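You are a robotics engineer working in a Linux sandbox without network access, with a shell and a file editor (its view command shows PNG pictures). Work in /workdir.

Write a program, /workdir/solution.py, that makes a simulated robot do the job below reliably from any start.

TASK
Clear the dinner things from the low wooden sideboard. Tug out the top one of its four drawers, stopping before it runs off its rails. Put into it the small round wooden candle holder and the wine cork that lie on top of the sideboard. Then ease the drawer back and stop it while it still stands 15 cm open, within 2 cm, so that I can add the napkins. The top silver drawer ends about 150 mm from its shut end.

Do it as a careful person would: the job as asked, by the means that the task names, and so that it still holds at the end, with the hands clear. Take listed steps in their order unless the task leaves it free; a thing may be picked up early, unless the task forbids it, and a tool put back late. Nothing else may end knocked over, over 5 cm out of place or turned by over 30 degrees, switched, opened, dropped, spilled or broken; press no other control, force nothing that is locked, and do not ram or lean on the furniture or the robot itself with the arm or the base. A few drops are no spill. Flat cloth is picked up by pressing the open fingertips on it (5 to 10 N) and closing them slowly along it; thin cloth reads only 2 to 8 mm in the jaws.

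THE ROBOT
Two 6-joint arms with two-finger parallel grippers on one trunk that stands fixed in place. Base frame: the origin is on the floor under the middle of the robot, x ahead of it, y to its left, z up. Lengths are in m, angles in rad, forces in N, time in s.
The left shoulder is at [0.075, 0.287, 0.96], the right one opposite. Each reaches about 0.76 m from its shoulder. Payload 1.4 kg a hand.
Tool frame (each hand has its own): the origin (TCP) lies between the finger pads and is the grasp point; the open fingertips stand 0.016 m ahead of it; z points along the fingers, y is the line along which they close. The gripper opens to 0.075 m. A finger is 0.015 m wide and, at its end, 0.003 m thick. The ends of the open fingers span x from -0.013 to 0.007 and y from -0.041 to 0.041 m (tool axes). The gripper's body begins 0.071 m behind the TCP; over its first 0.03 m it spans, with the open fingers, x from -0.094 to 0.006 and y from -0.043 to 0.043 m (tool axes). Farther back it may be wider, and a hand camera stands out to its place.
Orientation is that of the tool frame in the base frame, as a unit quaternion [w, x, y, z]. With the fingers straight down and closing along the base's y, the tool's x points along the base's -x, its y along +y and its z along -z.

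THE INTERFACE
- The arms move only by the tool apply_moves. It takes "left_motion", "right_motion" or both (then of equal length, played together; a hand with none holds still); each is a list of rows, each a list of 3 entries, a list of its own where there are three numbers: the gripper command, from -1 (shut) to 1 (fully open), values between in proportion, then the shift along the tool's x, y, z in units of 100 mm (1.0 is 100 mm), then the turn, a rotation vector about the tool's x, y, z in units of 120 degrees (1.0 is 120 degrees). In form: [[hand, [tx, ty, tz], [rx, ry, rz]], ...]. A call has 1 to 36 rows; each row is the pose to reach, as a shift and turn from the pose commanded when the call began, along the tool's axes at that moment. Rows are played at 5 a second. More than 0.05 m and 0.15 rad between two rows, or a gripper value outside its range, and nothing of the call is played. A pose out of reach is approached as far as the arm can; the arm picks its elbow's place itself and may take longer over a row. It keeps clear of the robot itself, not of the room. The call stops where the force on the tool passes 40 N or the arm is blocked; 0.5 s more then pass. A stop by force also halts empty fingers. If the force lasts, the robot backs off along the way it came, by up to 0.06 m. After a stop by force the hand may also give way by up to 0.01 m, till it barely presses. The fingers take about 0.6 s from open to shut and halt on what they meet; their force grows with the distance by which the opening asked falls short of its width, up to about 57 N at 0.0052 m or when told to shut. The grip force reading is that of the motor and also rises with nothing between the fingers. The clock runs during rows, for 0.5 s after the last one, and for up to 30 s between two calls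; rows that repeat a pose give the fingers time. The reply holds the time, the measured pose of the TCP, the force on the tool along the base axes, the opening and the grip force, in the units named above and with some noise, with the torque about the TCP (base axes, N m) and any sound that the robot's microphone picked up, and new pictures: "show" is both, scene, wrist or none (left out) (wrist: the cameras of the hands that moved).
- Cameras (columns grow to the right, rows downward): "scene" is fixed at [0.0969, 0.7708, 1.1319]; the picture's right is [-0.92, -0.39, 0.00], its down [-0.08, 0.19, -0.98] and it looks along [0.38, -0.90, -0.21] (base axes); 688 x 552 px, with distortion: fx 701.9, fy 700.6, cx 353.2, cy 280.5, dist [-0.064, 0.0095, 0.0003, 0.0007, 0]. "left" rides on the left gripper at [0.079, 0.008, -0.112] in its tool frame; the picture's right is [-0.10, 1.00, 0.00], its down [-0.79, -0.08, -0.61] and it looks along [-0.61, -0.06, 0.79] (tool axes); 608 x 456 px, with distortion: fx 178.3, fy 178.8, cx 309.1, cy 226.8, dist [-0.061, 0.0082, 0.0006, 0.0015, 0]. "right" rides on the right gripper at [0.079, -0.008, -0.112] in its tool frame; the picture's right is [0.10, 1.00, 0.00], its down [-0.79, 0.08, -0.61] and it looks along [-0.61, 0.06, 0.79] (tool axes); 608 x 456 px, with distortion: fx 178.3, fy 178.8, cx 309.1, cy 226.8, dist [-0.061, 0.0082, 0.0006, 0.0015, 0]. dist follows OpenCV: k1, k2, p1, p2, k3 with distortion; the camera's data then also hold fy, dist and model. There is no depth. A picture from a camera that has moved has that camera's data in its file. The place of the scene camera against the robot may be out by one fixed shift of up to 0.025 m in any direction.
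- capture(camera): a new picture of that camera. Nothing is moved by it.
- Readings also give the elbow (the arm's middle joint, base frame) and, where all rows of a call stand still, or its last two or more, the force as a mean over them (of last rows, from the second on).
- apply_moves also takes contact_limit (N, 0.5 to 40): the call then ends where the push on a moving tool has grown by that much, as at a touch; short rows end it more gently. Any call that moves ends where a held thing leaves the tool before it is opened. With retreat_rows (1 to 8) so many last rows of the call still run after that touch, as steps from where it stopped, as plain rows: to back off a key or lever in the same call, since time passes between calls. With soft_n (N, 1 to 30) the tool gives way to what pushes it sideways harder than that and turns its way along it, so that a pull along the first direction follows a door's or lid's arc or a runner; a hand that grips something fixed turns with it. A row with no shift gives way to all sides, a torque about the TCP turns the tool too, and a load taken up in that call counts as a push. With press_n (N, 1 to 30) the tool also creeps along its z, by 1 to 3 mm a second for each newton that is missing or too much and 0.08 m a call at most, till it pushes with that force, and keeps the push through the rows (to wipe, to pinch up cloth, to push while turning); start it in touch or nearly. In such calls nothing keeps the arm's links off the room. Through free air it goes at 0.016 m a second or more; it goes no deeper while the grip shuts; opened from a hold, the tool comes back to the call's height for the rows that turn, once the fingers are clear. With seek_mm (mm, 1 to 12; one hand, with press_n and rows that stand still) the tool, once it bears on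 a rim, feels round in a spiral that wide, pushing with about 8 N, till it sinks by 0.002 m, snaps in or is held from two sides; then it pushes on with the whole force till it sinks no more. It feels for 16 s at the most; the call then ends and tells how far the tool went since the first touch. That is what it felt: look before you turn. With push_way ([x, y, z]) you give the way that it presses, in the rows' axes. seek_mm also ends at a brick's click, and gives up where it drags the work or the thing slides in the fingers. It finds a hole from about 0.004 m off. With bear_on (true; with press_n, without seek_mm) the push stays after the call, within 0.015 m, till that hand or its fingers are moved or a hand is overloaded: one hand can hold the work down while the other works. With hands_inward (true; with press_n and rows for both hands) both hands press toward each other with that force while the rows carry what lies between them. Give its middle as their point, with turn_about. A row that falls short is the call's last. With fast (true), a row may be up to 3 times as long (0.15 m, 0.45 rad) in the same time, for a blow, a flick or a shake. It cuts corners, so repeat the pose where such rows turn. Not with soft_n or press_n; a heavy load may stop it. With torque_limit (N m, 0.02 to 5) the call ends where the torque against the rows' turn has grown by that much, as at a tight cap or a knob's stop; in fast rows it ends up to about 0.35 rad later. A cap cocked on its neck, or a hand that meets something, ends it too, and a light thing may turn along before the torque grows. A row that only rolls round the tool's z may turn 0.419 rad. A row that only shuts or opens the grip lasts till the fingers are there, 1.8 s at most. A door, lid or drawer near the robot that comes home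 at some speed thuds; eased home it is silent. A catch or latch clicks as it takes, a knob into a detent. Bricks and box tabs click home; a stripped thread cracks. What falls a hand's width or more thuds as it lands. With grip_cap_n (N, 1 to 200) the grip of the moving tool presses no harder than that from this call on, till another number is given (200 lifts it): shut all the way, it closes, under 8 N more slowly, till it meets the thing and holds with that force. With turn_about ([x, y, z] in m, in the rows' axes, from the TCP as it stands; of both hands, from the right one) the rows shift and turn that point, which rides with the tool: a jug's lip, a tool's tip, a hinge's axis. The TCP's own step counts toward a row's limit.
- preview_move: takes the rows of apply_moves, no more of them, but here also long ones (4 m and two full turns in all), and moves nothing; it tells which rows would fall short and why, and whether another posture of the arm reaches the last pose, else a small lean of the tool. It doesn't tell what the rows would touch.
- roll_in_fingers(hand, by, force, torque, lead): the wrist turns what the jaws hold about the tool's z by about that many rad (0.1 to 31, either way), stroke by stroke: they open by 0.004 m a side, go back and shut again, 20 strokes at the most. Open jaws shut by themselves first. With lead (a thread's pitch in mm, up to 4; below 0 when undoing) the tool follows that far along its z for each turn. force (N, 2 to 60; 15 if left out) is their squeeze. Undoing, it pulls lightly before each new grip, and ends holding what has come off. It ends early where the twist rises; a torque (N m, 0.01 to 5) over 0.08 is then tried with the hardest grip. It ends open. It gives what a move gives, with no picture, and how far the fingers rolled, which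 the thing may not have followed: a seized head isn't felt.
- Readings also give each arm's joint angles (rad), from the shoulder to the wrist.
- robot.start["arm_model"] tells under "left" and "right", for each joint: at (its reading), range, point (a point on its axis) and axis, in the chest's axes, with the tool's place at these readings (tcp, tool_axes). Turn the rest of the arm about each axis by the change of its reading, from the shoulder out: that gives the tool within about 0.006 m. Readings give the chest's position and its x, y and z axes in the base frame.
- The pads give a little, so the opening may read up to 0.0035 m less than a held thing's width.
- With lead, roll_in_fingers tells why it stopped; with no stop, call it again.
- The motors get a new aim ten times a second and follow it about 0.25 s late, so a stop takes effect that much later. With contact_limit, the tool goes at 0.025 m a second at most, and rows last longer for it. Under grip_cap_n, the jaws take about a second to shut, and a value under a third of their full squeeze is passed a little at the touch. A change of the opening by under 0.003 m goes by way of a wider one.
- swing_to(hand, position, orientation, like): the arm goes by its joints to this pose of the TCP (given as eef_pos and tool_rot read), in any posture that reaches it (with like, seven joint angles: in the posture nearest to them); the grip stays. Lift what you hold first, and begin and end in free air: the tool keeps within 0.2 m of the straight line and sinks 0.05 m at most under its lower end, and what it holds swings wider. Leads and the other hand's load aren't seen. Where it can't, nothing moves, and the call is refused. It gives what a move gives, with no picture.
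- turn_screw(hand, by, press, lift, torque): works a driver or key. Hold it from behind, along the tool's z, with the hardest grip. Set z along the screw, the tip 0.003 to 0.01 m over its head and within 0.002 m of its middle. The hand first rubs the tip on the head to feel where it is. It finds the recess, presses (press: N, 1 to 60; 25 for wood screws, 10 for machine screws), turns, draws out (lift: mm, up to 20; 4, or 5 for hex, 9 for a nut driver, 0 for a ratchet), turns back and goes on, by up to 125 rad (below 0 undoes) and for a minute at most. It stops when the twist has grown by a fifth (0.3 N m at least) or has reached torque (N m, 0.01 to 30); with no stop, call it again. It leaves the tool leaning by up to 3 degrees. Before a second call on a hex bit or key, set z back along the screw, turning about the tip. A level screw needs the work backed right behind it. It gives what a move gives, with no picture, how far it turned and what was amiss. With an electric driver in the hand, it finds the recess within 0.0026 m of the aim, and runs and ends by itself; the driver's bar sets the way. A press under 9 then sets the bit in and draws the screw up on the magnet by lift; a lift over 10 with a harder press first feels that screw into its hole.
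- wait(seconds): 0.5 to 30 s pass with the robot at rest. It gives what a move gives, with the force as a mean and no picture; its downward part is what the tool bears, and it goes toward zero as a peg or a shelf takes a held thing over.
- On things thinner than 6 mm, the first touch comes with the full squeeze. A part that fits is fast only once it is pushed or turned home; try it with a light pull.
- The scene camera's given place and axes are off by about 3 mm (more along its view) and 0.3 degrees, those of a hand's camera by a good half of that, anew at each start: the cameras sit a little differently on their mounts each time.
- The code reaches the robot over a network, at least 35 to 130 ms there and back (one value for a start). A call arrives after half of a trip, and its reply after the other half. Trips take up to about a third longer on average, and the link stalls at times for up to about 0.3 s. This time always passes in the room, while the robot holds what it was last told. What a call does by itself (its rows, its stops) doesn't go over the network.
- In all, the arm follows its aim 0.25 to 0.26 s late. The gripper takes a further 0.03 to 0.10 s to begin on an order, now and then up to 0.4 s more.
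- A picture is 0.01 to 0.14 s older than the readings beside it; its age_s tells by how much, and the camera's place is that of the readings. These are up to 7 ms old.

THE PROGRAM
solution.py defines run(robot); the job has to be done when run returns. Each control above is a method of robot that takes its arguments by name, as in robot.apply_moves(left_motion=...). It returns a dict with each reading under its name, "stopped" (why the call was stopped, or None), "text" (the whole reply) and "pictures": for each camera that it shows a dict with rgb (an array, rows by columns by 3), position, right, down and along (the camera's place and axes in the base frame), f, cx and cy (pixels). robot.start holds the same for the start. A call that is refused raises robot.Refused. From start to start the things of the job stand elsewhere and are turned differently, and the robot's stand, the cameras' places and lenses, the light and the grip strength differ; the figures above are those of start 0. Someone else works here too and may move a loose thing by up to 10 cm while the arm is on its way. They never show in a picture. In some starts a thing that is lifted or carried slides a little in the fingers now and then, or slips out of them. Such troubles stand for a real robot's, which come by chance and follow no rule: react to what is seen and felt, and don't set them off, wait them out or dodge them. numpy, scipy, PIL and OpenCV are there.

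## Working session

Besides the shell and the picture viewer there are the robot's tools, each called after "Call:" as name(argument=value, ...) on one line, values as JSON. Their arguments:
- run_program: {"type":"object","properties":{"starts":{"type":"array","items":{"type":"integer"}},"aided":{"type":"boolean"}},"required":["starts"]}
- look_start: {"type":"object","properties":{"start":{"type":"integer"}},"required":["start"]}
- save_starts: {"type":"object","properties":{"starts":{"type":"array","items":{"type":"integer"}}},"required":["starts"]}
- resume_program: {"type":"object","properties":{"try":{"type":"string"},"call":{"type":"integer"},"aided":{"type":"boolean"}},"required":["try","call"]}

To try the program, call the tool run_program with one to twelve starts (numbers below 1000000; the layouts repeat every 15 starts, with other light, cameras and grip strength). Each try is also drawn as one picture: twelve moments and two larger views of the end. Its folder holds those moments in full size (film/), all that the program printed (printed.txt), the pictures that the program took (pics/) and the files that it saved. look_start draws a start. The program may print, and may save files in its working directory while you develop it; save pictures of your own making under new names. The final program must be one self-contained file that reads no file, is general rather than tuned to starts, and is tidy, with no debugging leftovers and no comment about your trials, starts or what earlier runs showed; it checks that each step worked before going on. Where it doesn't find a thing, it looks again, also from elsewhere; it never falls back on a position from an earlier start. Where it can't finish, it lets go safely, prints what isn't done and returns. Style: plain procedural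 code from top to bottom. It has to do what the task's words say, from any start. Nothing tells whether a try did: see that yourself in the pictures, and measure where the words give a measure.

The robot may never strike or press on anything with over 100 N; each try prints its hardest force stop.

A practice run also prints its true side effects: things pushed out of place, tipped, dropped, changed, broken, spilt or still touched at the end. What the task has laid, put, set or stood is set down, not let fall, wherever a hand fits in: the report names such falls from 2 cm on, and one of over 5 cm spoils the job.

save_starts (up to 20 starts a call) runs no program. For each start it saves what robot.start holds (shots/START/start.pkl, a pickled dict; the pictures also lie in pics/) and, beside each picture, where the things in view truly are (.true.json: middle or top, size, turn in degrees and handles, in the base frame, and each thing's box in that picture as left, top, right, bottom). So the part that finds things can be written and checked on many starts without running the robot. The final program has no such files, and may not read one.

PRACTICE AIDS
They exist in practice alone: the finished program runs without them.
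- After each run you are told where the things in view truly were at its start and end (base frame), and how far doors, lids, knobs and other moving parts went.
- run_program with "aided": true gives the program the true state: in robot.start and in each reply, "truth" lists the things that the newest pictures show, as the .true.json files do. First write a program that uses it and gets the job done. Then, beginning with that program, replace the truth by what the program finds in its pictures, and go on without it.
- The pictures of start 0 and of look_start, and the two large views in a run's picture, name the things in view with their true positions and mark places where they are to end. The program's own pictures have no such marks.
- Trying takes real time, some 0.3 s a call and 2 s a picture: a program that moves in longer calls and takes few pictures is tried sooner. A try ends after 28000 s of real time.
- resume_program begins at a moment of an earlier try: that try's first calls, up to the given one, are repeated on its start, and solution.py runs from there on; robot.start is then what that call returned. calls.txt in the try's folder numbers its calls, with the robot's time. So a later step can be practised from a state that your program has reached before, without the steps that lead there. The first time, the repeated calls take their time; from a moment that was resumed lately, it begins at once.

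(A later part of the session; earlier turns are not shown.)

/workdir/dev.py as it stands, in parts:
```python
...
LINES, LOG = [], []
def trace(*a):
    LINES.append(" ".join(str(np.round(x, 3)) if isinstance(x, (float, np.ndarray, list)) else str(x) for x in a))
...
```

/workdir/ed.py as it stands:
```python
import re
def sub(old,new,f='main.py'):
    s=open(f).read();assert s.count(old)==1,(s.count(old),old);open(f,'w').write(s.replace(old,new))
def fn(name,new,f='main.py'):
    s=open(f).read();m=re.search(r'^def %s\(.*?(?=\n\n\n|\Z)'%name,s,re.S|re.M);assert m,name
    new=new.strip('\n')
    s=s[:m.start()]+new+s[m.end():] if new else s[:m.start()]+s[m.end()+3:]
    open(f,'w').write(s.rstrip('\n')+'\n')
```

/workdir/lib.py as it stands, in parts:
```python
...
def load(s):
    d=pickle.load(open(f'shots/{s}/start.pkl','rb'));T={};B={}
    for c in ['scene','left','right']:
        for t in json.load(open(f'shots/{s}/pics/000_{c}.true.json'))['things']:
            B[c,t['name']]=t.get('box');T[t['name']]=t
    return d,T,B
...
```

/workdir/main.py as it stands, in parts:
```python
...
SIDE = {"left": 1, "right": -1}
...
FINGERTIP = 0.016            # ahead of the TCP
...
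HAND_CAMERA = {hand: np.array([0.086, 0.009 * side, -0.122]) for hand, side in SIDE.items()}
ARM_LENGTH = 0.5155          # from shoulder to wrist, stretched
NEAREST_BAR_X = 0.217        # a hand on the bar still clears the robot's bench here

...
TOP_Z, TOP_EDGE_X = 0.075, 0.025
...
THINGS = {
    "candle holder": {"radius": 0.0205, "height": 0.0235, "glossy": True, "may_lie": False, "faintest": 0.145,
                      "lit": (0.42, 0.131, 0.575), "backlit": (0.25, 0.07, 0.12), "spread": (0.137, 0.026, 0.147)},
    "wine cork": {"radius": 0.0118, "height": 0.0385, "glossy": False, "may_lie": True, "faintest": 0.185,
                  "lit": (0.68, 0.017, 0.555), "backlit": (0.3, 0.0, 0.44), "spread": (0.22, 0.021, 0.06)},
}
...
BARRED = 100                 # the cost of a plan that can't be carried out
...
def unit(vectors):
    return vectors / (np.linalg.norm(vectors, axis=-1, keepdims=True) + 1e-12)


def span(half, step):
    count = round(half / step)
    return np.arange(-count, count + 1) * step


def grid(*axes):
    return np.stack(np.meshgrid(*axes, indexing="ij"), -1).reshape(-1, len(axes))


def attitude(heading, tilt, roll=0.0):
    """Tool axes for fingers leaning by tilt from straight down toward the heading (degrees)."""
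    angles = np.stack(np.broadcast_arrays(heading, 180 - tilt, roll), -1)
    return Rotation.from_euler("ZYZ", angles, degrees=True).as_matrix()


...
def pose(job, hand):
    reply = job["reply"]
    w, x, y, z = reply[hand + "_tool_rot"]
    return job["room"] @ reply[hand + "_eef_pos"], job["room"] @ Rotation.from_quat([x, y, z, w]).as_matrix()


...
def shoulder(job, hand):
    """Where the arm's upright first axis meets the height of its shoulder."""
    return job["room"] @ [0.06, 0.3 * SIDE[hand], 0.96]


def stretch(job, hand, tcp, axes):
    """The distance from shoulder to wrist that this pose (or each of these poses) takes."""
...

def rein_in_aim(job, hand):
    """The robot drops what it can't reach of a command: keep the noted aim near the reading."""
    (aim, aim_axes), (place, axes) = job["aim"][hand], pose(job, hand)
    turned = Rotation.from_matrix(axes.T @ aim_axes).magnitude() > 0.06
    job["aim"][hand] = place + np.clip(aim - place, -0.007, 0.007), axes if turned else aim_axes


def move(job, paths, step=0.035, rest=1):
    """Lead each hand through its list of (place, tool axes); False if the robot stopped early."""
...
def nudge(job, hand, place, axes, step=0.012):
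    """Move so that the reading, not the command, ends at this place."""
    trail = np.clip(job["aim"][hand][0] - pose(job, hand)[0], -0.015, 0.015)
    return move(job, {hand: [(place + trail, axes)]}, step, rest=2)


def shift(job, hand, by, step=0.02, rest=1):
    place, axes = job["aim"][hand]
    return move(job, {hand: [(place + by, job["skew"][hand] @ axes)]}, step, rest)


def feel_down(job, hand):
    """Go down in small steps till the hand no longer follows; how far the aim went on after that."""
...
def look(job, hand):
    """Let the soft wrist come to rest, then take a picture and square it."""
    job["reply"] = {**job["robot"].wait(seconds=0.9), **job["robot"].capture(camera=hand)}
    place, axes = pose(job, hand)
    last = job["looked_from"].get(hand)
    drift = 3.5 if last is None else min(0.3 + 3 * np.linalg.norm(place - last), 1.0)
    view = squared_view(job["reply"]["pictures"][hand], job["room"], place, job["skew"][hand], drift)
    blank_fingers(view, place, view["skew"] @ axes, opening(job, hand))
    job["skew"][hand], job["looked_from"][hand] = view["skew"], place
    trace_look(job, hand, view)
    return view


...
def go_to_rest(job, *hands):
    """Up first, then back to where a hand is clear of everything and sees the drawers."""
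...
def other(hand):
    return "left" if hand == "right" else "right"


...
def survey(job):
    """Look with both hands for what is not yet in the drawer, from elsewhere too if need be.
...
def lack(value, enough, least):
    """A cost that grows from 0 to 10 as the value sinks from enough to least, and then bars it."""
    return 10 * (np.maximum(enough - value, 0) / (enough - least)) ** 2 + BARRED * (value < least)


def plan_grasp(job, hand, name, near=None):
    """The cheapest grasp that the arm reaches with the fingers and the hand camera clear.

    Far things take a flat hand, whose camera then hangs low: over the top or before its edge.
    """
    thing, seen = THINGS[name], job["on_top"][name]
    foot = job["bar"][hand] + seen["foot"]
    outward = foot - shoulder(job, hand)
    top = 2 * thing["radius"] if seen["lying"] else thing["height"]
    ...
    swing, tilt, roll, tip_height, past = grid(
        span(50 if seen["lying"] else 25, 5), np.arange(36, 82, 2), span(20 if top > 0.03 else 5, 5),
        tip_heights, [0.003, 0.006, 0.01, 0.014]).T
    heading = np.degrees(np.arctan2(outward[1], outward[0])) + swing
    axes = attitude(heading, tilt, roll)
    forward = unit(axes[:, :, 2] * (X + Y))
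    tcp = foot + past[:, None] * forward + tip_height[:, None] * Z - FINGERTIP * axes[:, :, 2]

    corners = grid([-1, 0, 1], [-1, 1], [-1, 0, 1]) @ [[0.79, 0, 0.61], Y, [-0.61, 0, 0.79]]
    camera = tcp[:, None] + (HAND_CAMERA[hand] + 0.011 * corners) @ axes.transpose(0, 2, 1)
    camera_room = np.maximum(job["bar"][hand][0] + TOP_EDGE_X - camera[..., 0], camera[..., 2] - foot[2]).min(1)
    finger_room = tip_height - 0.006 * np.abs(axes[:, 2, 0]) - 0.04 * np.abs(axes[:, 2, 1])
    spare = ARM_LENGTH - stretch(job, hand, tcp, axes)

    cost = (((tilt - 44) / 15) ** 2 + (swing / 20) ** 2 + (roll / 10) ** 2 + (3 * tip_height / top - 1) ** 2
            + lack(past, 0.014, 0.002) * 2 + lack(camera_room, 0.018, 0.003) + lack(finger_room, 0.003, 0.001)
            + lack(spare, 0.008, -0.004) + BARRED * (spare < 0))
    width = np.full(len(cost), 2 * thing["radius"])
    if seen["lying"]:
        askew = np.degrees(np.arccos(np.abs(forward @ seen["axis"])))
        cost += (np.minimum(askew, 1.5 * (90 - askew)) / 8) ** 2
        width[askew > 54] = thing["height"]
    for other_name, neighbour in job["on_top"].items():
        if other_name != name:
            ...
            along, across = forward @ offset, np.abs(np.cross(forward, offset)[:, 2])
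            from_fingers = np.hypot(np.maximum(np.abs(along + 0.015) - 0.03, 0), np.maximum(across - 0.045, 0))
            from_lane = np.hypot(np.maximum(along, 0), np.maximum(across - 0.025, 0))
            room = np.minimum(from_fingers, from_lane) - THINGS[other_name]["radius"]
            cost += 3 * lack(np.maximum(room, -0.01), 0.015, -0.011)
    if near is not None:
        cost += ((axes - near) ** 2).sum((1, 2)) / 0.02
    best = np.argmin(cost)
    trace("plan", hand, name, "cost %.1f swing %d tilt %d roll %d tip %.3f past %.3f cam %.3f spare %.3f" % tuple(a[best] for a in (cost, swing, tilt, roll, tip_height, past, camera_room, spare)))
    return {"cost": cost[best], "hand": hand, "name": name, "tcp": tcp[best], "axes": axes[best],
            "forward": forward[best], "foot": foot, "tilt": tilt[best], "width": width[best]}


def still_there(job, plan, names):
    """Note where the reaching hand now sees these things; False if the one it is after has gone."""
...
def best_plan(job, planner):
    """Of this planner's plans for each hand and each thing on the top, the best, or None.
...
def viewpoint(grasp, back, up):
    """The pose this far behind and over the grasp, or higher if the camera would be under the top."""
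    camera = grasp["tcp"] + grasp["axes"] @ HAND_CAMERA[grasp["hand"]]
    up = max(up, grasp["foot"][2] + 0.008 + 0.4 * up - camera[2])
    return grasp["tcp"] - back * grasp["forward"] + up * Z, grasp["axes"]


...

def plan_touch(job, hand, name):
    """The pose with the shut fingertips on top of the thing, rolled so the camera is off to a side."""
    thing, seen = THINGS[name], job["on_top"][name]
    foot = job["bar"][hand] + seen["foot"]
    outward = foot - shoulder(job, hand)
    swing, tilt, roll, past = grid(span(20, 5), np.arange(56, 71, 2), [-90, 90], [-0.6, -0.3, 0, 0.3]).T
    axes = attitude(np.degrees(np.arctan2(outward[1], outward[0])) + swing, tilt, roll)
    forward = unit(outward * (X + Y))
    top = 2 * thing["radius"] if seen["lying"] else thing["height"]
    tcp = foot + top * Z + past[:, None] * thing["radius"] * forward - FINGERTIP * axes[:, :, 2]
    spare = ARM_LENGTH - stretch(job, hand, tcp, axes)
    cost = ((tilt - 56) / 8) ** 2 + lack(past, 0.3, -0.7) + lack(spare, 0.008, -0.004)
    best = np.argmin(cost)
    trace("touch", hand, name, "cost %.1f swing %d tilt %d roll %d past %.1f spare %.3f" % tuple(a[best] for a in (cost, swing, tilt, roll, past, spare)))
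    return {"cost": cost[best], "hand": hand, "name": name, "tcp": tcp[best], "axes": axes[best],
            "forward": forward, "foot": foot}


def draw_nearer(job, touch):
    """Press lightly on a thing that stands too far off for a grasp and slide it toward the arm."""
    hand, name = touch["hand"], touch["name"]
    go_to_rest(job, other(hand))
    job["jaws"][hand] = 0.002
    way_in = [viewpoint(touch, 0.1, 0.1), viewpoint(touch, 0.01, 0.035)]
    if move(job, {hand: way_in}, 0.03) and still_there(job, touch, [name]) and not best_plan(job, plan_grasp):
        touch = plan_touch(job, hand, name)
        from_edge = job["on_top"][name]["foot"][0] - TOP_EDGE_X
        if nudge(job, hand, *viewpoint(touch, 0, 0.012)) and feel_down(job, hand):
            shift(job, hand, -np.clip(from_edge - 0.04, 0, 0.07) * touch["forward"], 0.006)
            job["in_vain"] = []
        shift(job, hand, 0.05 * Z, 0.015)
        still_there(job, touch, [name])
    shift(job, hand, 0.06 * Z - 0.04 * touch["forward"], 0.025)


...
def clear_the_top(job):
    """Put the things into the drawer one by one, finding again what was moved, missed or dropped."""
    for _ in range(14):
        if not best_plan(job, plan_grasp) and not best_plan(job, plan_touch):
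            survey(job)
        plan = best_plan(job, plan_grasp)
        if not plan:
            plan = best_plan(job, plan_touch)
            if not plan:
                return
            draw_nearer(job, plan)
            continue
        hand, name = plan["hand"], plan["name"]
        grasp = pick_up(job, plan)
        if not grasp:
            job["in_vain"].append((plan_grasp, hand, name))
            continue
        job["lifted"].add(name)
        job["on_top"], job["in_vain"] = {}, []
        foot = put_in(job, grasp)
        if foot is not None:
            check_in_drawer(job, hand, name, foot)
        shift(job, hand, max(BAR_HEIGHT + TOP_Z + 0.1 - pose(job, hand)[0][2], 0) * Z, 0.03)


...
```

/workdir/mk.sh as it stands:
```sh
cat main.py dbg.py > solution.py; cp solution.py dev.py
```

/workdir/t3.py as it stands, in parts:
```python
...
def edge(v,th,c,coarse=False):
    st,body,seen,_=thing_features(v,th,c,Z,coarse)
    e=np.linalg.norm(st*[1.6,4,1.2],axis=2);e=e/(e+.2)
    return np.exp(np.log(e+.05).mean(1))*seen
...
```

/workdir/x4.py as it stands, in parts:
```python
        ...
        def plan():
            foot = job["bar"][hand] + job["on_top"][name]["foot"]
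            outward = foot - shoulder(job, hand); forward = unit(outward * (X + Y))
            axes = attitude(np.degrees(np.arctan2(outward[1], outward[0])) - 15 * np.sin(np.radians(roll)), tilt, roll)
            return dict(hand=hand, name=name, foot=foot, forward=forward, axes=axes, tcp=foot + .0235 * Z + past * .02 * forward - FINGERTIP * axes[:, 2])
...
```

```bash
cd /workdir && sed -n 236,290p runs/014_start68/log.txt | cut -c1-170; ls runs/014_start68; grep -n "24[0-9]\.[0-9]\|23[0-9]\.[0-9]" runs/014_start68/calls.txt | cut -c1-300
```

```text
plan right candle holder cost 493.9 swing 0 tilt 68 roll -5 tip 0.013 past 0.003 cam -0.028 spare -0.026
touch left candle holder cost 528.0 swing 10 tilt 70 roll -90 past -0.6 spare -0.069
touch right candle holder cost 6.9 swing -15 tilt 70 roll 90 past -0.3 spare 0.006
   233.5 r [ 0.789 -0.101  0.907] lag [-2 -2  1] F [-13.6  -4.    1.1] w 0.003  
look 28 still_there right [0.2 3.6 0.5]
seen close right candle holder 1.325 [ 0.829 -0.098  0.839]  true [ 0.83  -0.111  0.838] 0
plan left candle holder cost 1345.5 swing -5 tilt 80 roll 5 tip 0.013 past 0.003 cam -0.062 spare -0.095
plan right candle holder cost 522.4 swing 0 tilt 68 roll -5 tip 0.013 past 0.003 cam -0.028 spare -0.031
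touch right candle holder cost 11.3 swing -15 tilt 70 roll 90 past -0.3 spare -0.000
   236.7 r [ 0.813 -0.096  0.931] lag [ 6  2 55] F [-7.8 -2.3  3.3] w 0.002  
   237.8 r [ 0.812 -0.097  0.91 ] lag [ 5  2 39] F [-30.6  -8.    7.4] w 0.002  
   238.6 r [ 0.809 -0.098  0.878] lag [0 0 0] F [ 5.5  1.6 -3.1] w 0.003 !! stopped in row 1 (right hand): the force on the tool passed its limit at 40 N (the readings ar
   240.1 r [ 0.809 -0.098  0.929] lag [-1  0  1] F [-3.2 -0.7 -1.2] w 0.003 !!  stops so far: 1, the hardest at 40 N
look 29 still_there right [0.3 3.5 0.4]
seen close right candle holder 1.515 [ 0.829 -0.095  0.844]  true [ 0.831 -0.111  0.838] 0
   243.1 r [ 0.771 -0.107  0.982] lag [ 0  0 -6] F [15.   3.4 -0.8] w 0.003 !!  stops so far: 1, the hardest at 40 N
plan left candle holder cost 1325.6 swing -5 tilt 80 roll 5 tip 0.013 past 0.003 cam -0.062 spare -0.093
plan right candle holder cost 528.5 swing 0 tilt 68 roll -5 tip 0.013 past 0.003 cam -0.028 spare -0.032
touch left candle holder cost 606.3 swing 10 tilt 70 roll -90 past -0.6 spare -0.076
touch right candle holder cost 11.7 swing -15 tilt 70 roll 90 past -0.6 spare 0.005
plan left candle holder cost 1325.6 swing -5 tilt 80 roll 5 tip 0.013 past 0.003 cam -0.062 spare -0.093
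plan right candle holder cost 528.5 swing 0 tilt 68 roll -5 tip 0.013 past 0.003 cam -0.028 spare -0.032
touch left candle holder cost 606.3 swing 10 tilt 70 roll -90 past -0.6 spare -0.076
touch right candle holder cost 11.7 swing -15 tilt 70 roll 90 past -0.6 spare 0.005
   245.3 r [ 0.792 -0.101  0.93 ] lag [ 0  0 22] F [-12.7  -3.7   1.1] w 0.003 !!  stops so far: 1, the hardest at 40 N
look 30 still_there right [0.4 3.4 0.4]
seen close right candle holder 1.571 [ 0.815 -0.091  0.849]  true [ 0.831 -0.111  0.838] 0
plan left candle holder cost 1111.9 swing 0 tilt 80 roll -5 tip 0.013 past 0.003 cam -0.059 spare -0.079
plan right candle holder cost 355.6 swing 0 tilt 80 roll 5 tip 0.013 past 0.003 cam -0.054 spare 0.001
touch right candle holder cost 4.4 swing -15 tilt 70 roll 90 past 0.0 spare 0.005
   248.5 r [ 0.802 -0.094  0.902] lag [ 3 -2 28] F [-8.5 -3.3  0.8] w 0.003 !!  stops so far: 1, the hardest at 40 N
   249.6 r [ 0.803 -0.094  0.899] lag [ 3 -2 30] F [-10.2  -2.8   2.9] w 0.003 !!  stops so far: 1, the hardest at 40 N
   250.8 r [ 0.803 -0.094  0.892] lag [ 3 -2 28] F [-9.7 -2.8  2. ] w 0.003 !!  stops so far: 1, the hardest at 40 N
   251.9 r [ 0.804 -0.093  0.889] lag [ 4 -1 30] F [-10.5  -3.1   1.7] w 0.003 !!  stops so far: 1, the hardest at 40 N
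   253.0 r [ 0.803 -0.092  0.882] lag [ 3 -1 28] F [-6.4 -0.8  1. ] w 0.003 !!  stops so far: 1, the hardest at 40 N
   254.2 r [ 0.802 -0.093  0.88 ] lag [ 3 -1 30] F [-5.4 -2.   2.6] w 0.003 !!  stops so far: 1, the hardest at 40 N
   255.3 r [ 0.803 -0.092  0.876] lag [ 3  0 31] F [ 0.8 -0.3  1.1] w 0.003 !!  stops so far: 1, the hardest at 40 N
   256.5 r [ 0.804 -0.092  0.875] lag [ 5  0 35] F [-12.   -3.6   3.1] w 0.003 !!  stops so far: 1, the hardest at 40 N
   257.6 r [ 0.806 -0.092  0.874] lag [ 6  0 40] F [-9.  -2.9  2.9] w 0.003 !!  stops so far: 1, the hardest at 40 N
   260.8 r [ 0.74  -0.11   0.862] lag [ 8  0 27] F [ 6.7  1.1 -0.8] w 0.003 !!  stops so far: 1, the hardest at 40 N
   262.3 r [ 0.735 -0.111  0.898] lag [ 2 -1 13] F [ 5.1  1.9 -2. ] w 0.003 !!  stops so far: 1, the hardest at 40 N
look 31 still_there right [0.5 3.5 0.3]
seen close right candle holder 1.69 [ 0.817 -0.094  0.843]  true [ 0.829 -0.111  0.838] 0
   265.3 r [ 0.696 -0.122  0.957] lag [ 3 -1 13] F [ 4.8  2.1 -2.1] w 0.003 !!  stops so far: 1, the hardest at 40 N
plan left candle holder cost 1164.3 swing 0 tilt 80 roll -5 tip 0.013 past 0.003 cam -0.060 spare -0.083
plan right candle holder cost 433.0 swing -5 tilt 78 roll 5 tip 0.013 past 0.003 cam -0.049 spare -0.004
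touch left candle holder cost 486.7 swing 10 tilt 70 roll -90 past -0.6 spare -0.066
touch right candle holder cost 5.1 swing -15 tilt 70 roll 90 past 0.0 spare 0.004
plan left candle holder cost 1164.3 swing 0 tilt 80 roll -5 tip 0.013 past 0.003 cam -0.060 spare -0.083
plan right candle holder cost 433.0 swing -5 tilt 78 roll 5 tip 0.013 past 0.003 cam -0.049 spare -0.004
touch left candle holder cost 486.7 swing 10 tilt 70 roll -90 past -0.6 spare -0.066
touch right candle holder cost 5.1 swing -15 tilt 70 roll 90 past 0.0 spare 0.004
   267.3 r [ 0.792 -0.096  0.927] lag [-1  0 20] F [-15.6  -4.3   1.5] w 0.003 !!  stops so far: 1, the hardest at 40 N
look 32 still_there right [0.5 3.3 0.2]
seen close right candle holder 1.471 [ 0.82  -0.097  0.843]  true [ 0.829 -0.111  0.838] 0
calls.txt
film
film.png
log.pkl
log.txt
pics
printed.txt
solution.py
147:147 230.2 s wait
148:148 230.2 s capture
149:149 231.7 s apply_moves
150:150 233.5 s apply_moves
151:151 234.9 s wait
152:152 235.0 s capture
153:153 236.7 s apply_moves
154:154 237.8 s apply_moves
155:155 238.6 s apply_moves
156:156 240.1 s apply_moves
157:157 241.5 s wait
158:158 241.6 s capture
159:159 243.1 s apply_moves
160:160 245.3 s apply_moves
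161:161 246.7 s wait
162:162 246.7 s capture
163:163 248.5 s apply_moves
164:164 249.6 s apply_moves
```

```bash
cd /workdir && python -c "
import pickle
L=pickle.load(open('runs/014_start68/log.pkl','rb'))
for i in range(17,len(L)):
    e=L[i];r=e['reply'];print(i,e['tag'],r['t'],r['right_eef_pos'],r['right_joint angles'],r['right_elbow'])
s=pickle.load(open('shots/0/start.pkl','rb'))
for j in s['arm_model']['right']['joints'] if 'joints' in s['arm_model']['right'] else s['arm_model']['right'].items(): print(j)
"; sed -n 116,160p runs/014_start68/log.txt | grep -v "^plan\|^touch left" | cut -c1-120; grep -rh "joints allow" runs/*/printed.txt | head -5 | cut -c1-400
```

```text
17 survey 140.5 [0.5892, -0.1275, 0.9655] [0.354, 0.496, 0.0, 1.499, 0.23, 1.724, 0.094] [0.1969, -0.25, 1.192]
18 still_there 149.7 [0.7979, -0.1107, 0.916] [0.246, 1.323, 0.0, 0.661, -0.138, 1.81, 1.627] [0.3279, -0.233, 1.0248]
19 still_there 162.1 [0.7327, -0.1212, 0.8964] [0.26, 1.021, 0.0, 1.34, -0.487, 1.831, 1.651] [0.297, -0.2371, 1.098]
20 still_there 166.9 [0.7884, -0.1063, 0.913] [0.26, 1.265, 0.0, 0.777, -0.178, 1.831, 1.651] [0.3231, -0.2301, 1.039]
21 still_there 178.4 [0.7376, -0.1239, 0.9017] [0.255, 1.025, 0.0, 1.307, -0.461, 1.833, 1.651] [0.2982, -0.2381, 1.0972]
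22 still_there 183.2 [0.7928, -0.1086, 0.9163] [0.257, 1.288, 0.0, 0.731, -0.162, 1.833, 1.651] [0.324, -0.2311, 1.034]
23 still_there 195.7 [0.7332, -0.122, 0.896] [0.26, 1.021, 0.0, 1.332, -0.473, 1.836, 1.653] [0.2971, -0.2371, 1.0979]
24 still_there 200.4 [0.7925, -0.1076, 0.9113] [0.258, 1.297, 0.0, 0.73, -0.166, 1.831, 1.648] [0.3249, -0.23, 1.0322]
25 still_there 211.8 [0.7339, -0.1225, 0.9031] [0.258, 1.009, 0.0, 1.332, -0.466, 1.833, 1.653] [0.295, -0.2379, 1.1009]
26 still_there 216.5 [0.7904, -0.1076, 0.913] [0.258, 1.278, 0.0, 0.757, -0.173, 1.833, 1.653] [0.3241, -0.23, 1.036]
27 still_there 230.2 [0.7307, -0.1224, 0.8964] [0.26, 1.002, 0.0, 1.332, -0.417, 1.834, 1.66] [0.294, -0.2379, 1.1019]
28 still_there 234.9 [0.7895, -0.1073, 0.9098] [0.26, 1.276, 0.0, 0.771, -0.183, 1.838, 1.648] [0.3229, -0.23, 1.037]
29 still_there 241.5 [0.8078, -0.1047, 0.9297] [0.257, 1.421, 0.0, 0.447, -0.056, 1.836, 1.655] [0.332, -0.2281, 0.9989]
30 still_there 246.7 [0.7919, -0.1077, 0.9303] [0.26, 1.257, 0.0, 0.749, -0.161, 1.838, 1.649] [0.322, -0.23, 1.0419]
31 still_there 263.8 [0.7335, -0.1177, 0.8978] [0.267, 1.031, 0.0, 1.342, -0.529, 1.838, 1.653] [0.2979, -0.2349, 1.0949]
32 still_there 268.7 [0.7924, -0.1029, 0.933] [0.265, 1.265, 0.0, 0.73, -0.164, 1.836, 1.649] [0.3219, -0.2291, 1.0391]
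33 still_there 284.9 [0.7318, -0.1234, 0.8962] [0.258, 1.012, 0.0, 1.344, -0.469, 1.836, 1.66] [0.296, -0.2379, 1.1]
34 still_there 289.6 [0.788, -0.1103, 0.9279] [0.257, 1.234, 0.0, 0.778, -0.14, 1.834, 1.662] [0.32, -0.2321, 1.0469]
35 still_there 304.7 [0.736, -0.1233, 0.9023] [0.255, 1.025, 0.0, 1.332, -0.504, 1.826, 1.653] [0.298, -0.2379, 1.0969]
36 still_there 309.5 [0.7869, -0.1094, 0.9339] [0.255, 1.218, 0.0, 0.784, -0.129, 1.824, 1.655] [0.319, -0.232, 1.051]
37 still_there 325.6 [0.7296, -0.1194, 0.9009] [0.264, 0.998, 0.0, 1.351, -0.463, 1.829, 1.667] [0.294, -0.2369, 1.103]
38 still_there 330.4 [0.7868, -0.1079, 0.9273] [0.257, 1.232, 0.0, 0.768, -0.113, 1.822, 1.66] [0.32, -0.2319, 1.0481]
39 still_there 346.5 [0.7326, -0.1225, 0.8992] [0.258, 1.011, 0.0, 1.335, -0.459, 1.833, 1.662] [0.295, -0.238, 1.1]
40 grip_bar 356.8 [0.2986, -0.2621, 1.0449] [0.178, -0.335, 0.0, 1.862, 1.159, 1.621, 0.087] [-0.0061, -0.3121, 1.209]
41 measure_drawer 379.1 [0.2984, -0.2616, 1.0466] [0.18, -0.339, 0.0, 1.859, 1.161, 1.623, 0.087] [-0.007, -0.3121, 1.2089]
42 measure_drawer 380.6 [0.2984, -0.2616, 1.0466] [0.18, -0.339, 0.0, 1.859, 1.161, 1.623, 0.087] [-0.007, -0.3121, 1.2089]
('at', [0.51033, 0.22986, 0.0, 1.40272, 1.50884, 1.57202, 0.50649])
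('range', [[-2.58309, 3.01942], [-1.53589, 2.05949], [0.0, 0.0], [0.03491, 3.05433], [-1.53589, 1.53589], [0.03491, 3.10669], [-2.05949, 2.05949]])
('point', [[0.06, -0.3, -0.0409], [0.0774, -0.2902, 0.0], [0.0774, -0.2902, 0.0], [0.1299, -0.2608, 0.2571], [0.3465, -0.1396, 0.3018], [0.381, -0.1203, 0.2278], [0.3466, -0.1396, 0.1925]])
('axis', [[0.0, 0.0, 1.0], [-0.4885, 0.8726, 0.0], [0.0, 0.0, 0.0], [-0.4885, 0.8726, 0.0], [-0.4885, 0.8726, 0.0], [-0.8726, -0.4885, -0.0002], [0.0008, -0.001, -1.0]])
('slides', [False, False, False, False, False, False, False])
('tcp', [0.3027, -0.1399, 0.0615])
('tool_axes', [[-1.0, -0.0039, -0.0008], [-0.0039, 1.0, -0.001], [0.0008, -0.001, -1.0]])
touch right candle holder cost 10.8 swing -15 tilt 70 roll 90 past -0.3 spare 0.000
   144.1 l [0.298 0.262 1.04 ] lag [ 1 -1  0] F [ 0.7 -1.   0.1] w 0.005  
   148.2 r [ 0.798 -0.104  0.91 ] lag [0 0 6] F [-19.2  -4.1   0.5] w 0.003  
look 18 still_there right [0.4 3.4 0.4]
seen close right candle holder 1.523 [ 0.822 -0.094  0.844]  true [ 0.833 -0.11   0.838] 0
touch right candle holder cost 7.3 swing -15 tilt 70 roll 90 past -0.3 spare 0.005
   151.4 r [ 0.801 -0.097  0.883] lag [ 1 -1 10] F [-11.5  -3.3   2.4] w 0.003  
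   152.6 r [ 0.802 -0.097  0.878] lag [ 2  0 10] F [-10.   -1.9   1. ] w 0.003  
   153.7 r [ 0.803 -0.096  0.876] lag [ 3  0 13] F [-6.5 -1.7  1.8] w 0.003  
   154.8 r [ 0.804 -0.096  0.875] lag [ 3  1 18] F [2.4 0.1 1.6] w 0.003  
   156.0 r [ 0.804 -0.096  0.875] lag [ 3  0 22] F [-8.9 -1.7  3.4] w 0.003  
   159.1 r [ 0.737 -0.114  0.86 ] lag [4 1 7] F [ 6.8  1.7 -1.3] w 0.003  
   160.7 r [ 0.734 -0.114  0.897] lag [ 1  0 -6] F [ 0.4 -0.5 -0.7] w 0.003  
look 19 still_there right [0.2 3.2 0.3]
seen close right candle holder 1.495 [ 0.822 -0.096  0.843]  true [ 0.833 -0.11   0.838] 0
   163.7 r [ 0.696 -0.125  0.957] lag [ 1  0 -6] F [ 0.6 -0.6 -1.2] w 0.003  
touch right candle holder cost 7.2 swing -15 tilt 70 roll 90 past -0.3 spare 0.005
touch right candle holder cost 7.2 swing -15 tilt 70 roll 90 past -0.3 spare 0.005
   165.4 r [ 0.789 -0.099  0.912] lag [-3  0  4] F [-13.6  -4.6   0.7] w 0.003  
look 20 still_there right [0.3 3.4 0.3]
seen close right candle holder 1.425 [ 0.83  -0.097  0.838]  true [ 0.833 -0.11   0.838] 0
touch right candle holder cost 12.2 swing -15 tilt 70 roll 90 past -0.6 spare 0.004
   168.8 r [ 0.81  -0.097  0.909] lag [ 4  3 36] F [-9.4 -3.1  2.7] w 0.002  
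   170.0 r [ 0.806 -0.099  0.876] lag [0 2 8] F [-8.  -1.3  1.9] w 0.003  
   171.1 r [ 0.806 -0.099  0.875] lag [ 0  2 12] F [-7.3 -1.4  2.3] w 0.003  
   172.3 r [ 0.808 -0.098  0.875] lag [ 2  2 17] F [-10.6  -2.6   3.6] w 0.003  
   175.4 r [ 0.739 -0.117  0.851] lag [ 1  1 -8] F [ 9.1  2.2 -3.2] w 0.003  
   177.0 r [ 0.739 -0.117  0.902] lag [ 1  1 -6] F [ 6.   0.5 -2.6] w 0.003  
look 21 still_there right [0.3 3.3 0.4]
seen close right candle holder 1.781 [ 0.823 -0.097  0.843]  true [ 0.833 -0.11   0.838] 0
   179.9 r [ 0.7   -0.127  0.963] lag [ 0  2 -5] F [ 5.6  1.6 -1. ] w 0.003  
left joints allow a turn about the tool's z of: [2.269, -2.094]
dict_keys(['stopped', 'text', 't', 'left_eef_pos', 'left_tool_rot', 'left_contact_force', 'left_ft_torque', 'left_gripper_width', 'left_gripper_force', 'left_joint angles', 'left_elbow', 'right_eef_pos', 'right_tool_rot', 'right_contact_force', 'right_ft_torque', 'right_gripper_width', 'right_gripper_force', 'right_joint angles', 'right_elbow', "left joints allow a turn about the tool's z of", 'ch
left joints allow a turn about the tool's z of: [2.269, -2.094]
dict_keys(['stopped', 'text', 't', 'left_eef_pos', 'left_tool_rot', 'left_contact_force', 'left_ft_torque', 'left_gripper_width', 'left_gripper_force', 'left_joint angles', 'left_elbow', 'right_eef_pos', 'right_tool_rot', 'right_contact_force', 'right_ft_torque', 'right_gripper_width', 'right_gripper_force', 'right_joint angles', 'right_elbow', "left joints allow a turn about the tool's z of", 'ch
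```

```bash
cd /workdir && python - <<'E'
import glob,re
for d in sorted(glob.glob('runs/009*')+glob.glob('runs/011*')):
    L=open(d+'/log.txt').read().split('\n')
    out=[];last=None;first={}
    for l in L:
        if l.startswith('plan'):
            m=re.match(r'plan (\w+) (\w+) \w+ cost ([\d.]+).*tilt (\d+).*past ([\d.]+) cam ([-\d.]+) spare ([-\d.]+)',l);last=m.groups()
            first.setdefault((last[0],last[1]),last[2])
        if l.startswith('spot'): out.append(' '.join(last)+' first '+first[last[0],last[1]])
    print(d[5:],int(d.split('start')[1])%15,' | '.join(out))
E
```

```text
009_start16 1 right candle 0.2 48 0.014 0.026 0.010 first 0.0 | left wine 0.0 44 0.014 0.040 0.040 first 0.0
009_start17 2 right candle 0.2 48 0.014 0.079 0.013 first 0.0 | left wine 12.5 70 0.010 0.008 0.007 first 6.9
009_start18 3 right candle 0.2 50 0.014 0.020 0.011 first 0.2 | right wine 4.2 58 0.014 0.013 0.004 first 14.1
009_start21 6 right candle 0.4 52 0.014 0.070 0.014 first 1.8 | left wine 0.7 50 0.014 0.042 0.010 first 0.0
009_start22 7 left candle 0.2 50 0.014 0.078 0.010 first 0.2 | right wine 4.9 68 0.014 0.012 0.006 first 5.7
009_start23 8 right candle 0.7 56 0.014 0.022 0.009 first 0.5 | left wine 0.3 52 0.014 0.026 0.008 first 0.3
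009_start24 9 right candle 0.7 56 0.014 0.046 0.010 first 0.5 | left wine 1.0 58 0.014 0.019 0.009 first 0.6
009_start26 11 right candle 0.0 44 0.014 0.036 0.116 first 0.0 | left wine 0.1 46 0.014 0.035 0.015 first 0.0
009_start27 12 right candle 1.2 56 0.014 0.037 0.011 first 0.5 | left wine 22.1 74 0.006 0.007 0.005 first 14.8
009_start9 9 right candle 0.7 54 0.014 0.051 0.006 first 0.5 | left wine 1.1 58 0.014 0.027 0.016 first 0.6
011_start45 0 right candle 0.7 56 0.014 0.026 0.011 first 0.6 | right wine 0.4 52 0.014 0.081 0.011 first 0.2
011_start46 1 right candle 0.0 46 0.014 0.031 0.009 first 0.0 | left wine 0.0 44 0.014 0.040 0.038 first 0.0
011_start47 2 right candle 0.1 48 0.014 0.082 0.016 first 0.0 | left wine 15.3 72 0.010 0.005 0.004 first 5.9
011_start48 3 right candle 0.2 50 0.014 0.020 0.007 first 0.2 | right wine 2.6 58 0.014 0.017 0.008 first 4.8
011_start49 4 right candle 0.4 52 0.014 0.049 0.008 first 0.3 | left wine 0.2 50 0.014 0.056 0.012 first 0.1
011_start50 5 right candle 0.2 50 0.014 0.051 0.013 first 0.2 | right wine 1.6 62 0.014 0.029 0.012 first 1.4
011_start51 6 left candle 1.5 62 0.014 0.030 0.012 first 1.2 | left wine 0.2 50 0.014 0.043 0.014 first 0.0
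011_start52 7 left candle 0.2 50 0.014 0.074 0.011 first 0.3 | right wine 5.0 68 0.014 0.015 0.010 first 9.1
011_start53 8 right candle 1.0 58 0.014 0.022 0.011 first 1.0 | left wine 0.3 52 0.014 0.027 0.013 first 0.4
011_start54 9 right candle 0.7 56 0.014 0.047 0.013 first 0.5 | left wine 0.9 58 0.014 0.019 0.011 first 0.4
011_start58 13 right candle 1.3 56 0.014 0.014 0.013 first 0.0 | right wine 2.8 68 0.014 0.049 0.007 first 3.1
011_start59 14 right candle 0.0 44 0.014 0.080 0.030 first 0.0 | left wine 0.6 54 0.014 0.038 0.013 first 0.2
```

```bash
cd /workdir && cp main.py main_v3.py && python - <<'E'
from ed import *
sub('''def plan_grasp(job, hand, name, near=None):''','''def camera_room(job, hand, tcp, axes, top):
    """For each pose: how far the hand's camera is over a top at this height, or before its edge."""
    corners = grid([-1, 0, 1], [-1, 1], [-1, 0, 1]) @ [[0.79, 0, 0.61], Y, [-0.61, 0, 0.79]]
    camera = tcp[:, None] + (HAND_CAMERA[hand] + 0.011 * corners) @ axes.transpose(0, 2, 1)
    return np.maximum(job["bar"][hand][0] + TOP_EDGE_X - camera[..., 0], camera[..., 2] - top).min(1)


def plan_grasp(job, hand, name, near=None):''')
sub('''    corners = grid([-1, 0, 1], [-1, 1], [-1, 0, 1]) @ [[0.79, 0, 0.61], Y, [-0.61, 0, 0.79]]
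    camera = tcp[:, None] + (HAND_CAMERA[hand] + 0.011 * corners) @ axes.transpose(0, 2, 1)
    camera_room = np.maximum(job["bar"][hand][0] + TOP_EDGE_X - camera[..., 0], camera[..., 2] - foot[2]).min(1)
''','''    clearance = camera_room(job, hand, tcp, axes, foot[2])
''')
sub("lack(camera_room, 0.018, 0.003)","lack(clearance, 0.018, 0.003)")
sub("tip_height, past, camera_room, spare)","tip_height, past, clearance, spare)")
fn('plan_touch','''
def plan_touch(job, hand, name):
    """The pose with the shut fingertips on top of the thing, rolled so the camera is off to a side.

    After a stroke that came to nothing, the hand rolls the other way.
    """
    thing, seen = THINGS[name], job["on_top"][name]
    foot = job["bar"][hand] + seen["foot"]
    outward = (foot - shoulder(job, hand)) * (X + Y)
    way = SIDE[hand] * (-1) ** job["in_vain"].count((plan_touch, hand, name))
    swing, tilt, roll, past = grid(span(20, 5), np.arange(62, 71, 2), [60, 75, 90], span(0.3, 0.1)).T
    axes = attitude(np.degrees(np.arctan2(outward[1], outward[0])) + swing, tilt, way * roll)
    top = 2 * thing["radius"] if seen["lying"] else thing["height"]
    tcp = foot + top * Z + past[:, None] * thing["radius"] * unit(outward) - FINGERTIP * axes[:, :, 2]
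    clearance = camera_room(job, hand, tcp, axes, foot[2])
    spare = ARM_LENGTH - stretch(job, hand, tcp, axes)
    cost = (((tilt - 68) / 8) ** 2 + ((roll - 60) / 15) ** 2 + lack(past, 0.3, -0.4)
            + lack(clearance, 0.018, 0.003) + lack(spare, 0.01, 0.003))
    best = np.argmin(cost)
    trace("touch", hand, name, "cost %.1f swing %d tilt %d roll %d past %.1f cam %.3f spare %.3f" % tuple(a[best] for a in (cost, swing, tilt, way * roll, past, clearance, spare)))
    pull = min(max(np.linalg.norm(outward) - EASY_REACH, 0.05), seen["foot"][0] - TOP_EDGE_X - 0.04)
    return {"cost": cost[best] + BARRED * (pull < 0.01), "hand": hand, "name": name, "tcp": tcp[best],
            "axes": axes[best], "forward": unit(outward), "foot": foot, "pull": pull}
''')
fn('draw_nearer','''
def draw_nearer(job, touch):
    """Press lightly on a thing that is too far off for a grasp and slide it toward the arm; True if it came."""
    hand, name, came = touch["hand"], touch["name"], False
    go_to_rest(job, other(hand))
    job["jaws"][hand] = 0.002
    way_in = [viewpoint(touch, 0.1, 0.1), viewpoint(touch, 0.01, 0.035)]
    if move(job, {hand: way_in}, 0.03) and still_there(job, touch, [name]) and not best_plan(job, plan_grasp):
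        touch = plan_touch(job, hand, name)
        if touch["cost"] < BARRED and nudge(job, hand, *viewpoint(touch, 0, 0.015), 0.005) and feel_down(job, hand):
            shift(job, hand, -touch["pull"] * touch["forward"], 0.006)
        shift(job, hand, 0.05 * Z, 0.015)
        came = not still_there(job, touch, [name])
    shift(job, hand, 0.06 * Z - 0.04 * touch["forward"], 0.025)
    return came
''')
sub('''            draw_nearer(job, plan)
            continue
''','''            came = draw_nearer(job, plan)
            job["in_vain"] = [] if came else job["in_vain"] + [(plan_touch, plan["hand"], plan["name"])]
            continue
''')
sub('''NEAREST_BAR_X =''','''EASY_REACH = 0.68            # from the shoulder to a thing on the sideboard, seen from above
NEAREST_BAR_X =''')
sub('''    place, axes = pose(job, hand)
    last = job["looked_from"].get(hand)''','''    rein_in_aim(job, hand)
    place, axes = pose(job, hand)
    last = job["looked_from"].get(hand)''')
E
sh mk.sh; python - <<'E'
from dev import *
import dev
for hand in SIDE:
  for r in (.73,.75,.77,.78,.79,.8):
   for n in (0,1):
    job=dict(room=np.eye(3),skew={hand:np.eye(3)},bar={hand:np.array([.61,0,.755])},in_vain=[(plan_touch,hand,'candle holder')]*n)
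    p=shoulder(job,hand)+r*unit(np.array([1,-.3*SIDE[hand],0]));p[2]=.83
    job['on_top']={'candle holder':dict(foot=p-job['bar'][hand],lying=False)}
    t=plan_touch(job,hand,'candle holder');print(r,n,dev.LINES[-1],round(t['pull'],3))
E
```

```text
0.73 0 touch left candle holder cost 0.0 swing -20 tilt 68 roll 60 past 0.3 cam 0.027 spare 0.031 0.05
0.73 1 touch left candle holder cost 0.0 swing -10 tilt 68 roll -60 past 0.3 cam 0.022 spare 0.016 0.05
0.75 0 touch left candle holder cost 0.0 swing -20 tilt 68 roll 60 past 0.3 cam 0.027 spare 0.011 0.07
0.75 1 touch left candle holder cost 0.3 swing 15 tilt 66 roll -60 past 0.2 cam 0.017 spare 0.011 0.07
0.77 0 touch left candle holder cost 4.0 swing -15 tilt 70 roll 75 past 0.0 cam 0.042 spare 0.008 0.09
0.77 1 touch left candle holder cost 4.0 swing 15 tilt 70 roll -75 past 0.0 cam 0.026 spare 0.008 0.09
0.78 0 touch left candle holder cost 12.5 swing -15 tilt 70 roll 90 past -0.3 cam 0.064 spare 0.008 0.1
0.78 1 touch left candle holder cost 12.5 swing 15 tilt 70 roll -90 past -0.3 cam 0.047 spare 0.008 0.1
0.79 0 touch left candle holder cost 142.3 swing -15 tilt 70 roll 90 past -0.3 cam 0.064 spare -0.002 0.11
0.79 1 touch left candle holder cost 142.3 swing 15 tilt 70 roll -90 past -0.3 cam 0.047 spare -0.002 0.11
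0.8 0 touch left candle holder cost 212.8 swing -15 tilt 70 roll 90 past -0.3 cam 0.064 spare -0.012 0.12
0.8 1 touch left candle holder cost 212.8 swing 15 tilt 70 roll -90 past -0.3 cam 0.047 spare -0.012 0.12
0.73 0 touch right candle holder cost 0.0 swing -10 tilt 68 roll -60 past 0.3 cam 0.027 spare 0.016 0.05
0.73 1 touch right candle holder cost 0.0 swing 0 tilt 68 roll 60 past 0.3 cam 0.020 spare 0.028 0.05
0.75 0 touch right candle holder cost 0.0 swing 5 tilt 68 roll -60 past 0.3 cam 0.027 spare 0.011 0.07
0.75 1 touch right candle holder cost 0.3 swing -15 tilt 66 roll 60 past 0.2 cam 0.017 spare 0.011 0.07
0.77 0 touch right candle holder cost 4.0 swing 15 tilt 70 roll -75 past 0.0 cam 0.042 spare 0.008 0.09
0.77 1 touch right candle holder cost 4.0 swing -15 tilt 70 roll 75 past 0.0 cam 0.026 spare 0.008 0.09
0.78 0 touch right candle holder cost 12.5 swing 15 tilt 70 roll -90 past -0.3 cam 0.064 spare 0.008 0.1
0.78 1 touch right candle holder cost 12.5 swing -15 tilt 70 roll 90 past -0.3 cam 0.047 spare 0.008 0.1
0.79 0 touch right candle holder cost 142.3 swing 15 tilt 70 roll -90 past -0.3 cam 0.064 spare -0.002 0.11
0.79 1 touch right candle holder cost 142.3 swing -15 tilt 70 roll 90 past -0.3 cam 0.047 spare -0.002 0.11
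0.8 0 touch right candle holder cost 212.8 swing 15 tilt 70 roll -90 past -0.3 cam 0.064 spare -0.012 0.12
0.8 1 touch right candle holder cost 212.8 swing -15 tilt 70 roll 90 past -0.3 cam 0.047 spare -0.012 0.12
```

```bash
cd /workdir && python - <<'E'
from ed import *
sub("[60, 75, 90], span(0.3, 0.1)).T","[60, 75, 90], span(0.4, 0.1) - 0.1).T")
sub("(((tilt - 68) / 8) ** 2 + ((roll - 60) / 15) ** 2 + lack(past, 0.3, -0.4)","(((tilt - 68) / 8) ** 2 + (swing / 30) ** 2 + ((roll - 60) / 20) ** 2 + lack(past, 0.3, -0.6)")
E
cat > x5.py <<'E'


def true_of(job, name):
    return np.array([t for t in job["reply"]["truth"] if t["name"] == name][0]["centre"])
_clear = clear_the_top
def clear_the_top(job):
    name = "candle holder"
    survey(job)
    t = min((plan_touch(job, hand, name) for hand in SIDE), key=lambda p: np.linalg.norm(p["foot"] - shoulder(job, p["hand"])))
    hand = t["hand"]
    go_to_rest(job, other(hand)); job["jaws"][hand] = 0.002
    move(job, {hand: [viewpoint(t, 0.1, 0.1), viewpoint(t, 0.03, 0.035)]}, 0.03)
    still_there(job, t, [name])
    t = plan_touch(job, hand, name); f = t["forward"]
    r = np.linalg.norm((t["foot"] - shoulder(job, hand))[:2])
    goal = np.random.default_rng(int(job["reply"]["t"] * 100)).uniform(.745, .782)
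    axes = attitude(np.degrees(np.arctan2(f[1], f[0])), 64, 90 * SIDE[hand])
    tcp = t["foot"] + 0.009 * Z - 0.035 * f - FINGERTIP * axes[:, 2]
    nudge(job, hand, tcp + 0.04 * Z, axes); nudge(job, hand, tcp, axes); nudge(job, hand, tcp, axes)
    shift(job, hand, (goal - r + 0.016) * f, 0.006)
    shift(job, hand, -0.04 * f + 0.02 * Z); shift(job, hand, -0.04 * f + 0.08 * Z); look(job, hand)
    print("goal", goal, "got", true_of(job, name), np.linalg.norm((true_of(job, name) - [.06, .3 * SIDE[hand], 0])[:2]))
    job["on_top"] = {}
    _clear(job)
E
sh mk.sh; cat x5.py >> solution.py; awk 'length>120' main.py | grep -v trace
```

```text
(no output)
```

Call:
run_program(starts=[81,83,84,87,90,98], aided=true)

```text
start 81: the program ran to its end; ended at 213 s after 131 calls; force stops 0; side effects: none; picture: runs/016_start81/film.png
truly, at the start (base frame, m): top silver drawer middle [0.786, 0.0, 0.707], slid to 0.0 (shut 0.0, open 0.31); candle holder middle [0.721, 0.013, 0.838], turned 35.0 degrees; wine cork middle [0.71, 0.14, 0.845], turned -160.0 degrees
truly, at the end (base frame, m): top silver drawer middle [0.636, 0.0, 0.707], slid to 0.1495 (shut 0.0, open 0.31); candle holder middle [0.643, 0.04, 0.706], turned -4.0 degrees; top silver drawer compartment top [0.694, 0.0, 0.692], turned 0.0 degrees; wine cork middle [0.628, -0.008, 0.712], turned 146.0 degrees
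truly, parts that move: top silver drawer slides from 0 (shut) to 310 (open) mm: 0 at the start, 0 to 256.6 on the way, 149.5 at the end; third silver drawer slides from 0 (shut) to 310 (open) mm: 0 at the start, 0 to 0 on the way, 0 at the end; second silver drawer slides from 0 (shut) to 310 (open) mm: 0 at the start, 0 to 0 on the way, 0 at the end
goal 0.7671398977744573 got [ 0.767 -0.009  0.838] 0.7715763086046643
The top drawer stands 149 mm open.
The candle holder is in the drawer.
The wine cork is in the drawer.

start 83: the program ran to its end; ended at 226 s after 143 calls; force stops 0; side effects: none; picture: runs/016_start83/film.png
truly, at the start (base frame, m): top silver drawer middle [0.786, 0.05, 0.707], slid to 0.0 (shut 0.0, open 0.31); candle holder middle [0.745, -0.118, 0.838], turned 164.0 degrees; wine cork middle [0.734, 0.215, 0.845], turned -84.0 degrees
truly, at the end (base frame, m): top silver drawer middle [0.637, 0.05, 0.707], slid to 0.149 (shut 0.0, open 0.31); candle holder middle [0.636, -0.019, 0.705], turned -140.0 degrees; top silver drawer compartment top [0.694, 0.05, 0.692], turned 0.0 degrees; wine cork middle [0.631, 0.041, 0.712], turned -146.0 degrees
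truly, parts that move: top silver drawer slides from 0 (shut) to 310 (open) mm: 0 at the start, 0 to 257.6 on the way, 149 at the end; third silver drawer slides from 0 (shut) to 310 (open) mm: 0 at the start, 0 to 0 on the way, 0 at the end; second silver drawer slides from 0 (shut) to 310 (open) mm: 0 at the start, 0 to 0 on the way, 0 at the end
goal 0.7665296677603545 got [ 0.807 -0.097  0.838] 0.7740917258309897
The top drawer stands 147 mm open.
The candle holder is in the drawer.
The wine cork is in the drawer.

start 84: the program ran to its end; ended at 346 s after 214 calls; force stops 0; side effects: none; picture: runs/016_start84/film.png
truly, at the start (base frame, m): top silver drawer middle [0.786, 0.0, 0.707], slid to 0.0 (shut 0.0, open 0.31); candle holder middle [0.704, -0.045, 0.838], turned -175.0 degrees; wine cork middle [0.735, 0.122, 0.845], turned 0.0 degrees
truly, at the end (base frame, m): top silver drawer middle [0.638, 0.0, 0.707], slid to 0.1478 (shut 0.0, open 0.31); candle holder middle [0.646, 0.043, 0.705], turned 121.0 degrees; top silver drawer compartment top [0.695, 0.0, 0.692], turned 0.0 degrees; wine cork middle [0.632, -0.011, 0.712], turned -54.0 degrees
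truly, parts that move: top silver drawer slides from 0 (shut) to 310 (open) mm: 0 at the start, 0 to 256 on the way, 147.8 at the end; third silver drawer slides from 0 (shut) to 310 (open) mm: 0 at the start, 0 to 0 on the way, 0 at the end; second silver drawer slides from 0 (shut) to 310 (open) mm: 0 at the start, 0 to 0 on the way, 0 at the end
goal 0.7750657878154628 got [ 0.783 -0.014  0.838] 0.7775120577843151
The top drawer stands 146 mm open.
The candle holder is in the drawer.
The wine cork is in the drawer.

start 87: the program ran to its end; ended at 210 s after 131 calls; force stops 0; side effects: none; picture: runs/016_start87/film.png
truly, at the start (base frame, m): top silver drawer middle [0.786, -0.05, 0.707], slid to 0.0 (shut 0.0, open 0.31); candle holder middle [0.718, -0.074, 0.838], turned 107.0 degrees; wine cork middle [0.754, 0.013, 0.845], turned 108.0 degrees
truly, at the end (base frame, m): top silver drawer middle [0.639, -0.05, 0.707], slid to 0.1471 (shut 0.0, open 0.31); candle holder middle [0.636, -0.119, 0.705], turned 159.0 degrees; top silver drawer compartment top [0.696, -0.05, 0.692], turned 0.0 degrees; wine cork middle [0.62, -0.07, 0.712], turned 49.0 degrees
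truly, parts that move: top silver drawer slides from 0 (shut) to 310 (open) mm: 0 at the start, 0 to 255.7 on the way, 147.1 at the end; third silver drawer slides from 0 (shut) to 310 (open) mm: 0 at the start, 0 to 0 on the way, 0 at the end; second silver drawer slides from 0 (shut) to 310 (open) mm: 0 at the start, 0 to 0 on the way, 0 at the end
goal 0.7750657878154628 got [ 0.792 -0.048  0.838] 0.774162773581887
The top drawer stands 146 mm open.
The candle holder is in the drawer.
The wine cork is in the drawer.

start 90: the program ran to its end; ended at 244 s after 146 calls; force stops 0; side effects: none; picture: runs/016_start90/film.png
truly, at the start (base frame, m): top silver drawer middle [0.786, -0.05, 0.707], slid to 0.0 (shut 0.0, open 0.31); candle holder middle [0.735, -0.165, 0.838], turned -88.0 degrees; wine cork middle [0.66, -0.002, 0.845], turned -127.0 degrees
truly, at the end (base frame, m): top silver drawer middle [0.639, -0.05, 0.707], slid to 0.1462 (shut 0.0, open 0.31); candle holder middle [0.63, -0.11, 0.705], turned -35.0 degrees; top silver drawer compartment top [0.697, -0.05, 0.692], turned 0.0 degrees; wine cork middle [0.625, -0.063, 0.712], turned -85.0 degrees
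truly, parts that move: top silver drawer slides from 0 (shut) to 310 (open) mm: 0 at the start, 0 to 255.2 on the way, 146.2 at the end; third silver drawer slides from 0 (shut) to 310 (open) mm: 0 at the start, 0 to 0 on the way, 0 at the end; second silver drawer slides from 0 (shut) to 310 (open) mm: 0 at the start, 0 to 0 on the way, 0 at the end
goal 0.7625849322163871 got [ 0.799 -0.149  0.838] 0.7542691827192731
The top drawer stands 144 mm open.
The candle holder is in the drawer.
The wine cork is in the drawer.

start 98: the program ran to its end; ended at 217 s after 133 calls; force stops 0; side effects: none; picture: runs/016_start98/film.png
truly, at the start (base frame, m): top silver drawer middle [0.786, 0.05, 0.707], slid to 0.0 (shut 0.0, open 0.31); candle holder middle [0.745, -0.118, 0.838], turned 164.0 degrees; wine cork middle [0.734, 0.215, 0.845], turned -84.0 degrees
truly, at the end (base frame, m): top silver drawer middle [0.637, 0.05, 0.707], slid to 0.1484 (shut 0.0, open 0.31); candle holder middle [0.651, -0.017, 0.705], turned -144.0 degrees; top silver drawer compartment top [0.695, 0.05, 0.692], turned 0.0 degrees; wine cork middle [0.637, 0.037, 0.712], turned -146.0 degrees
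truly, parts that move: top silver drawer slides from 0 (shut) to 310 (open) mm: 0 at the start, 0 to 256.9 on the way, 148.4 at the end; third silver drawer slides from 0 (shut) to 310 (open) mm: 0 at the start, 0 to 0 on the way, 0 at the end; second silver drawer slides from 0 (shut) to 310 (open) mm: 0 at the start, 0 to 0 on the way, 0 at the end
goal 0.7477270013973505 got [ 0.788 -0.103  0.838] 0.7541836646334896
The top drawer stands 147 mm open.
The candle holder is in the drawer.
The wine cork is in the drawer.
```

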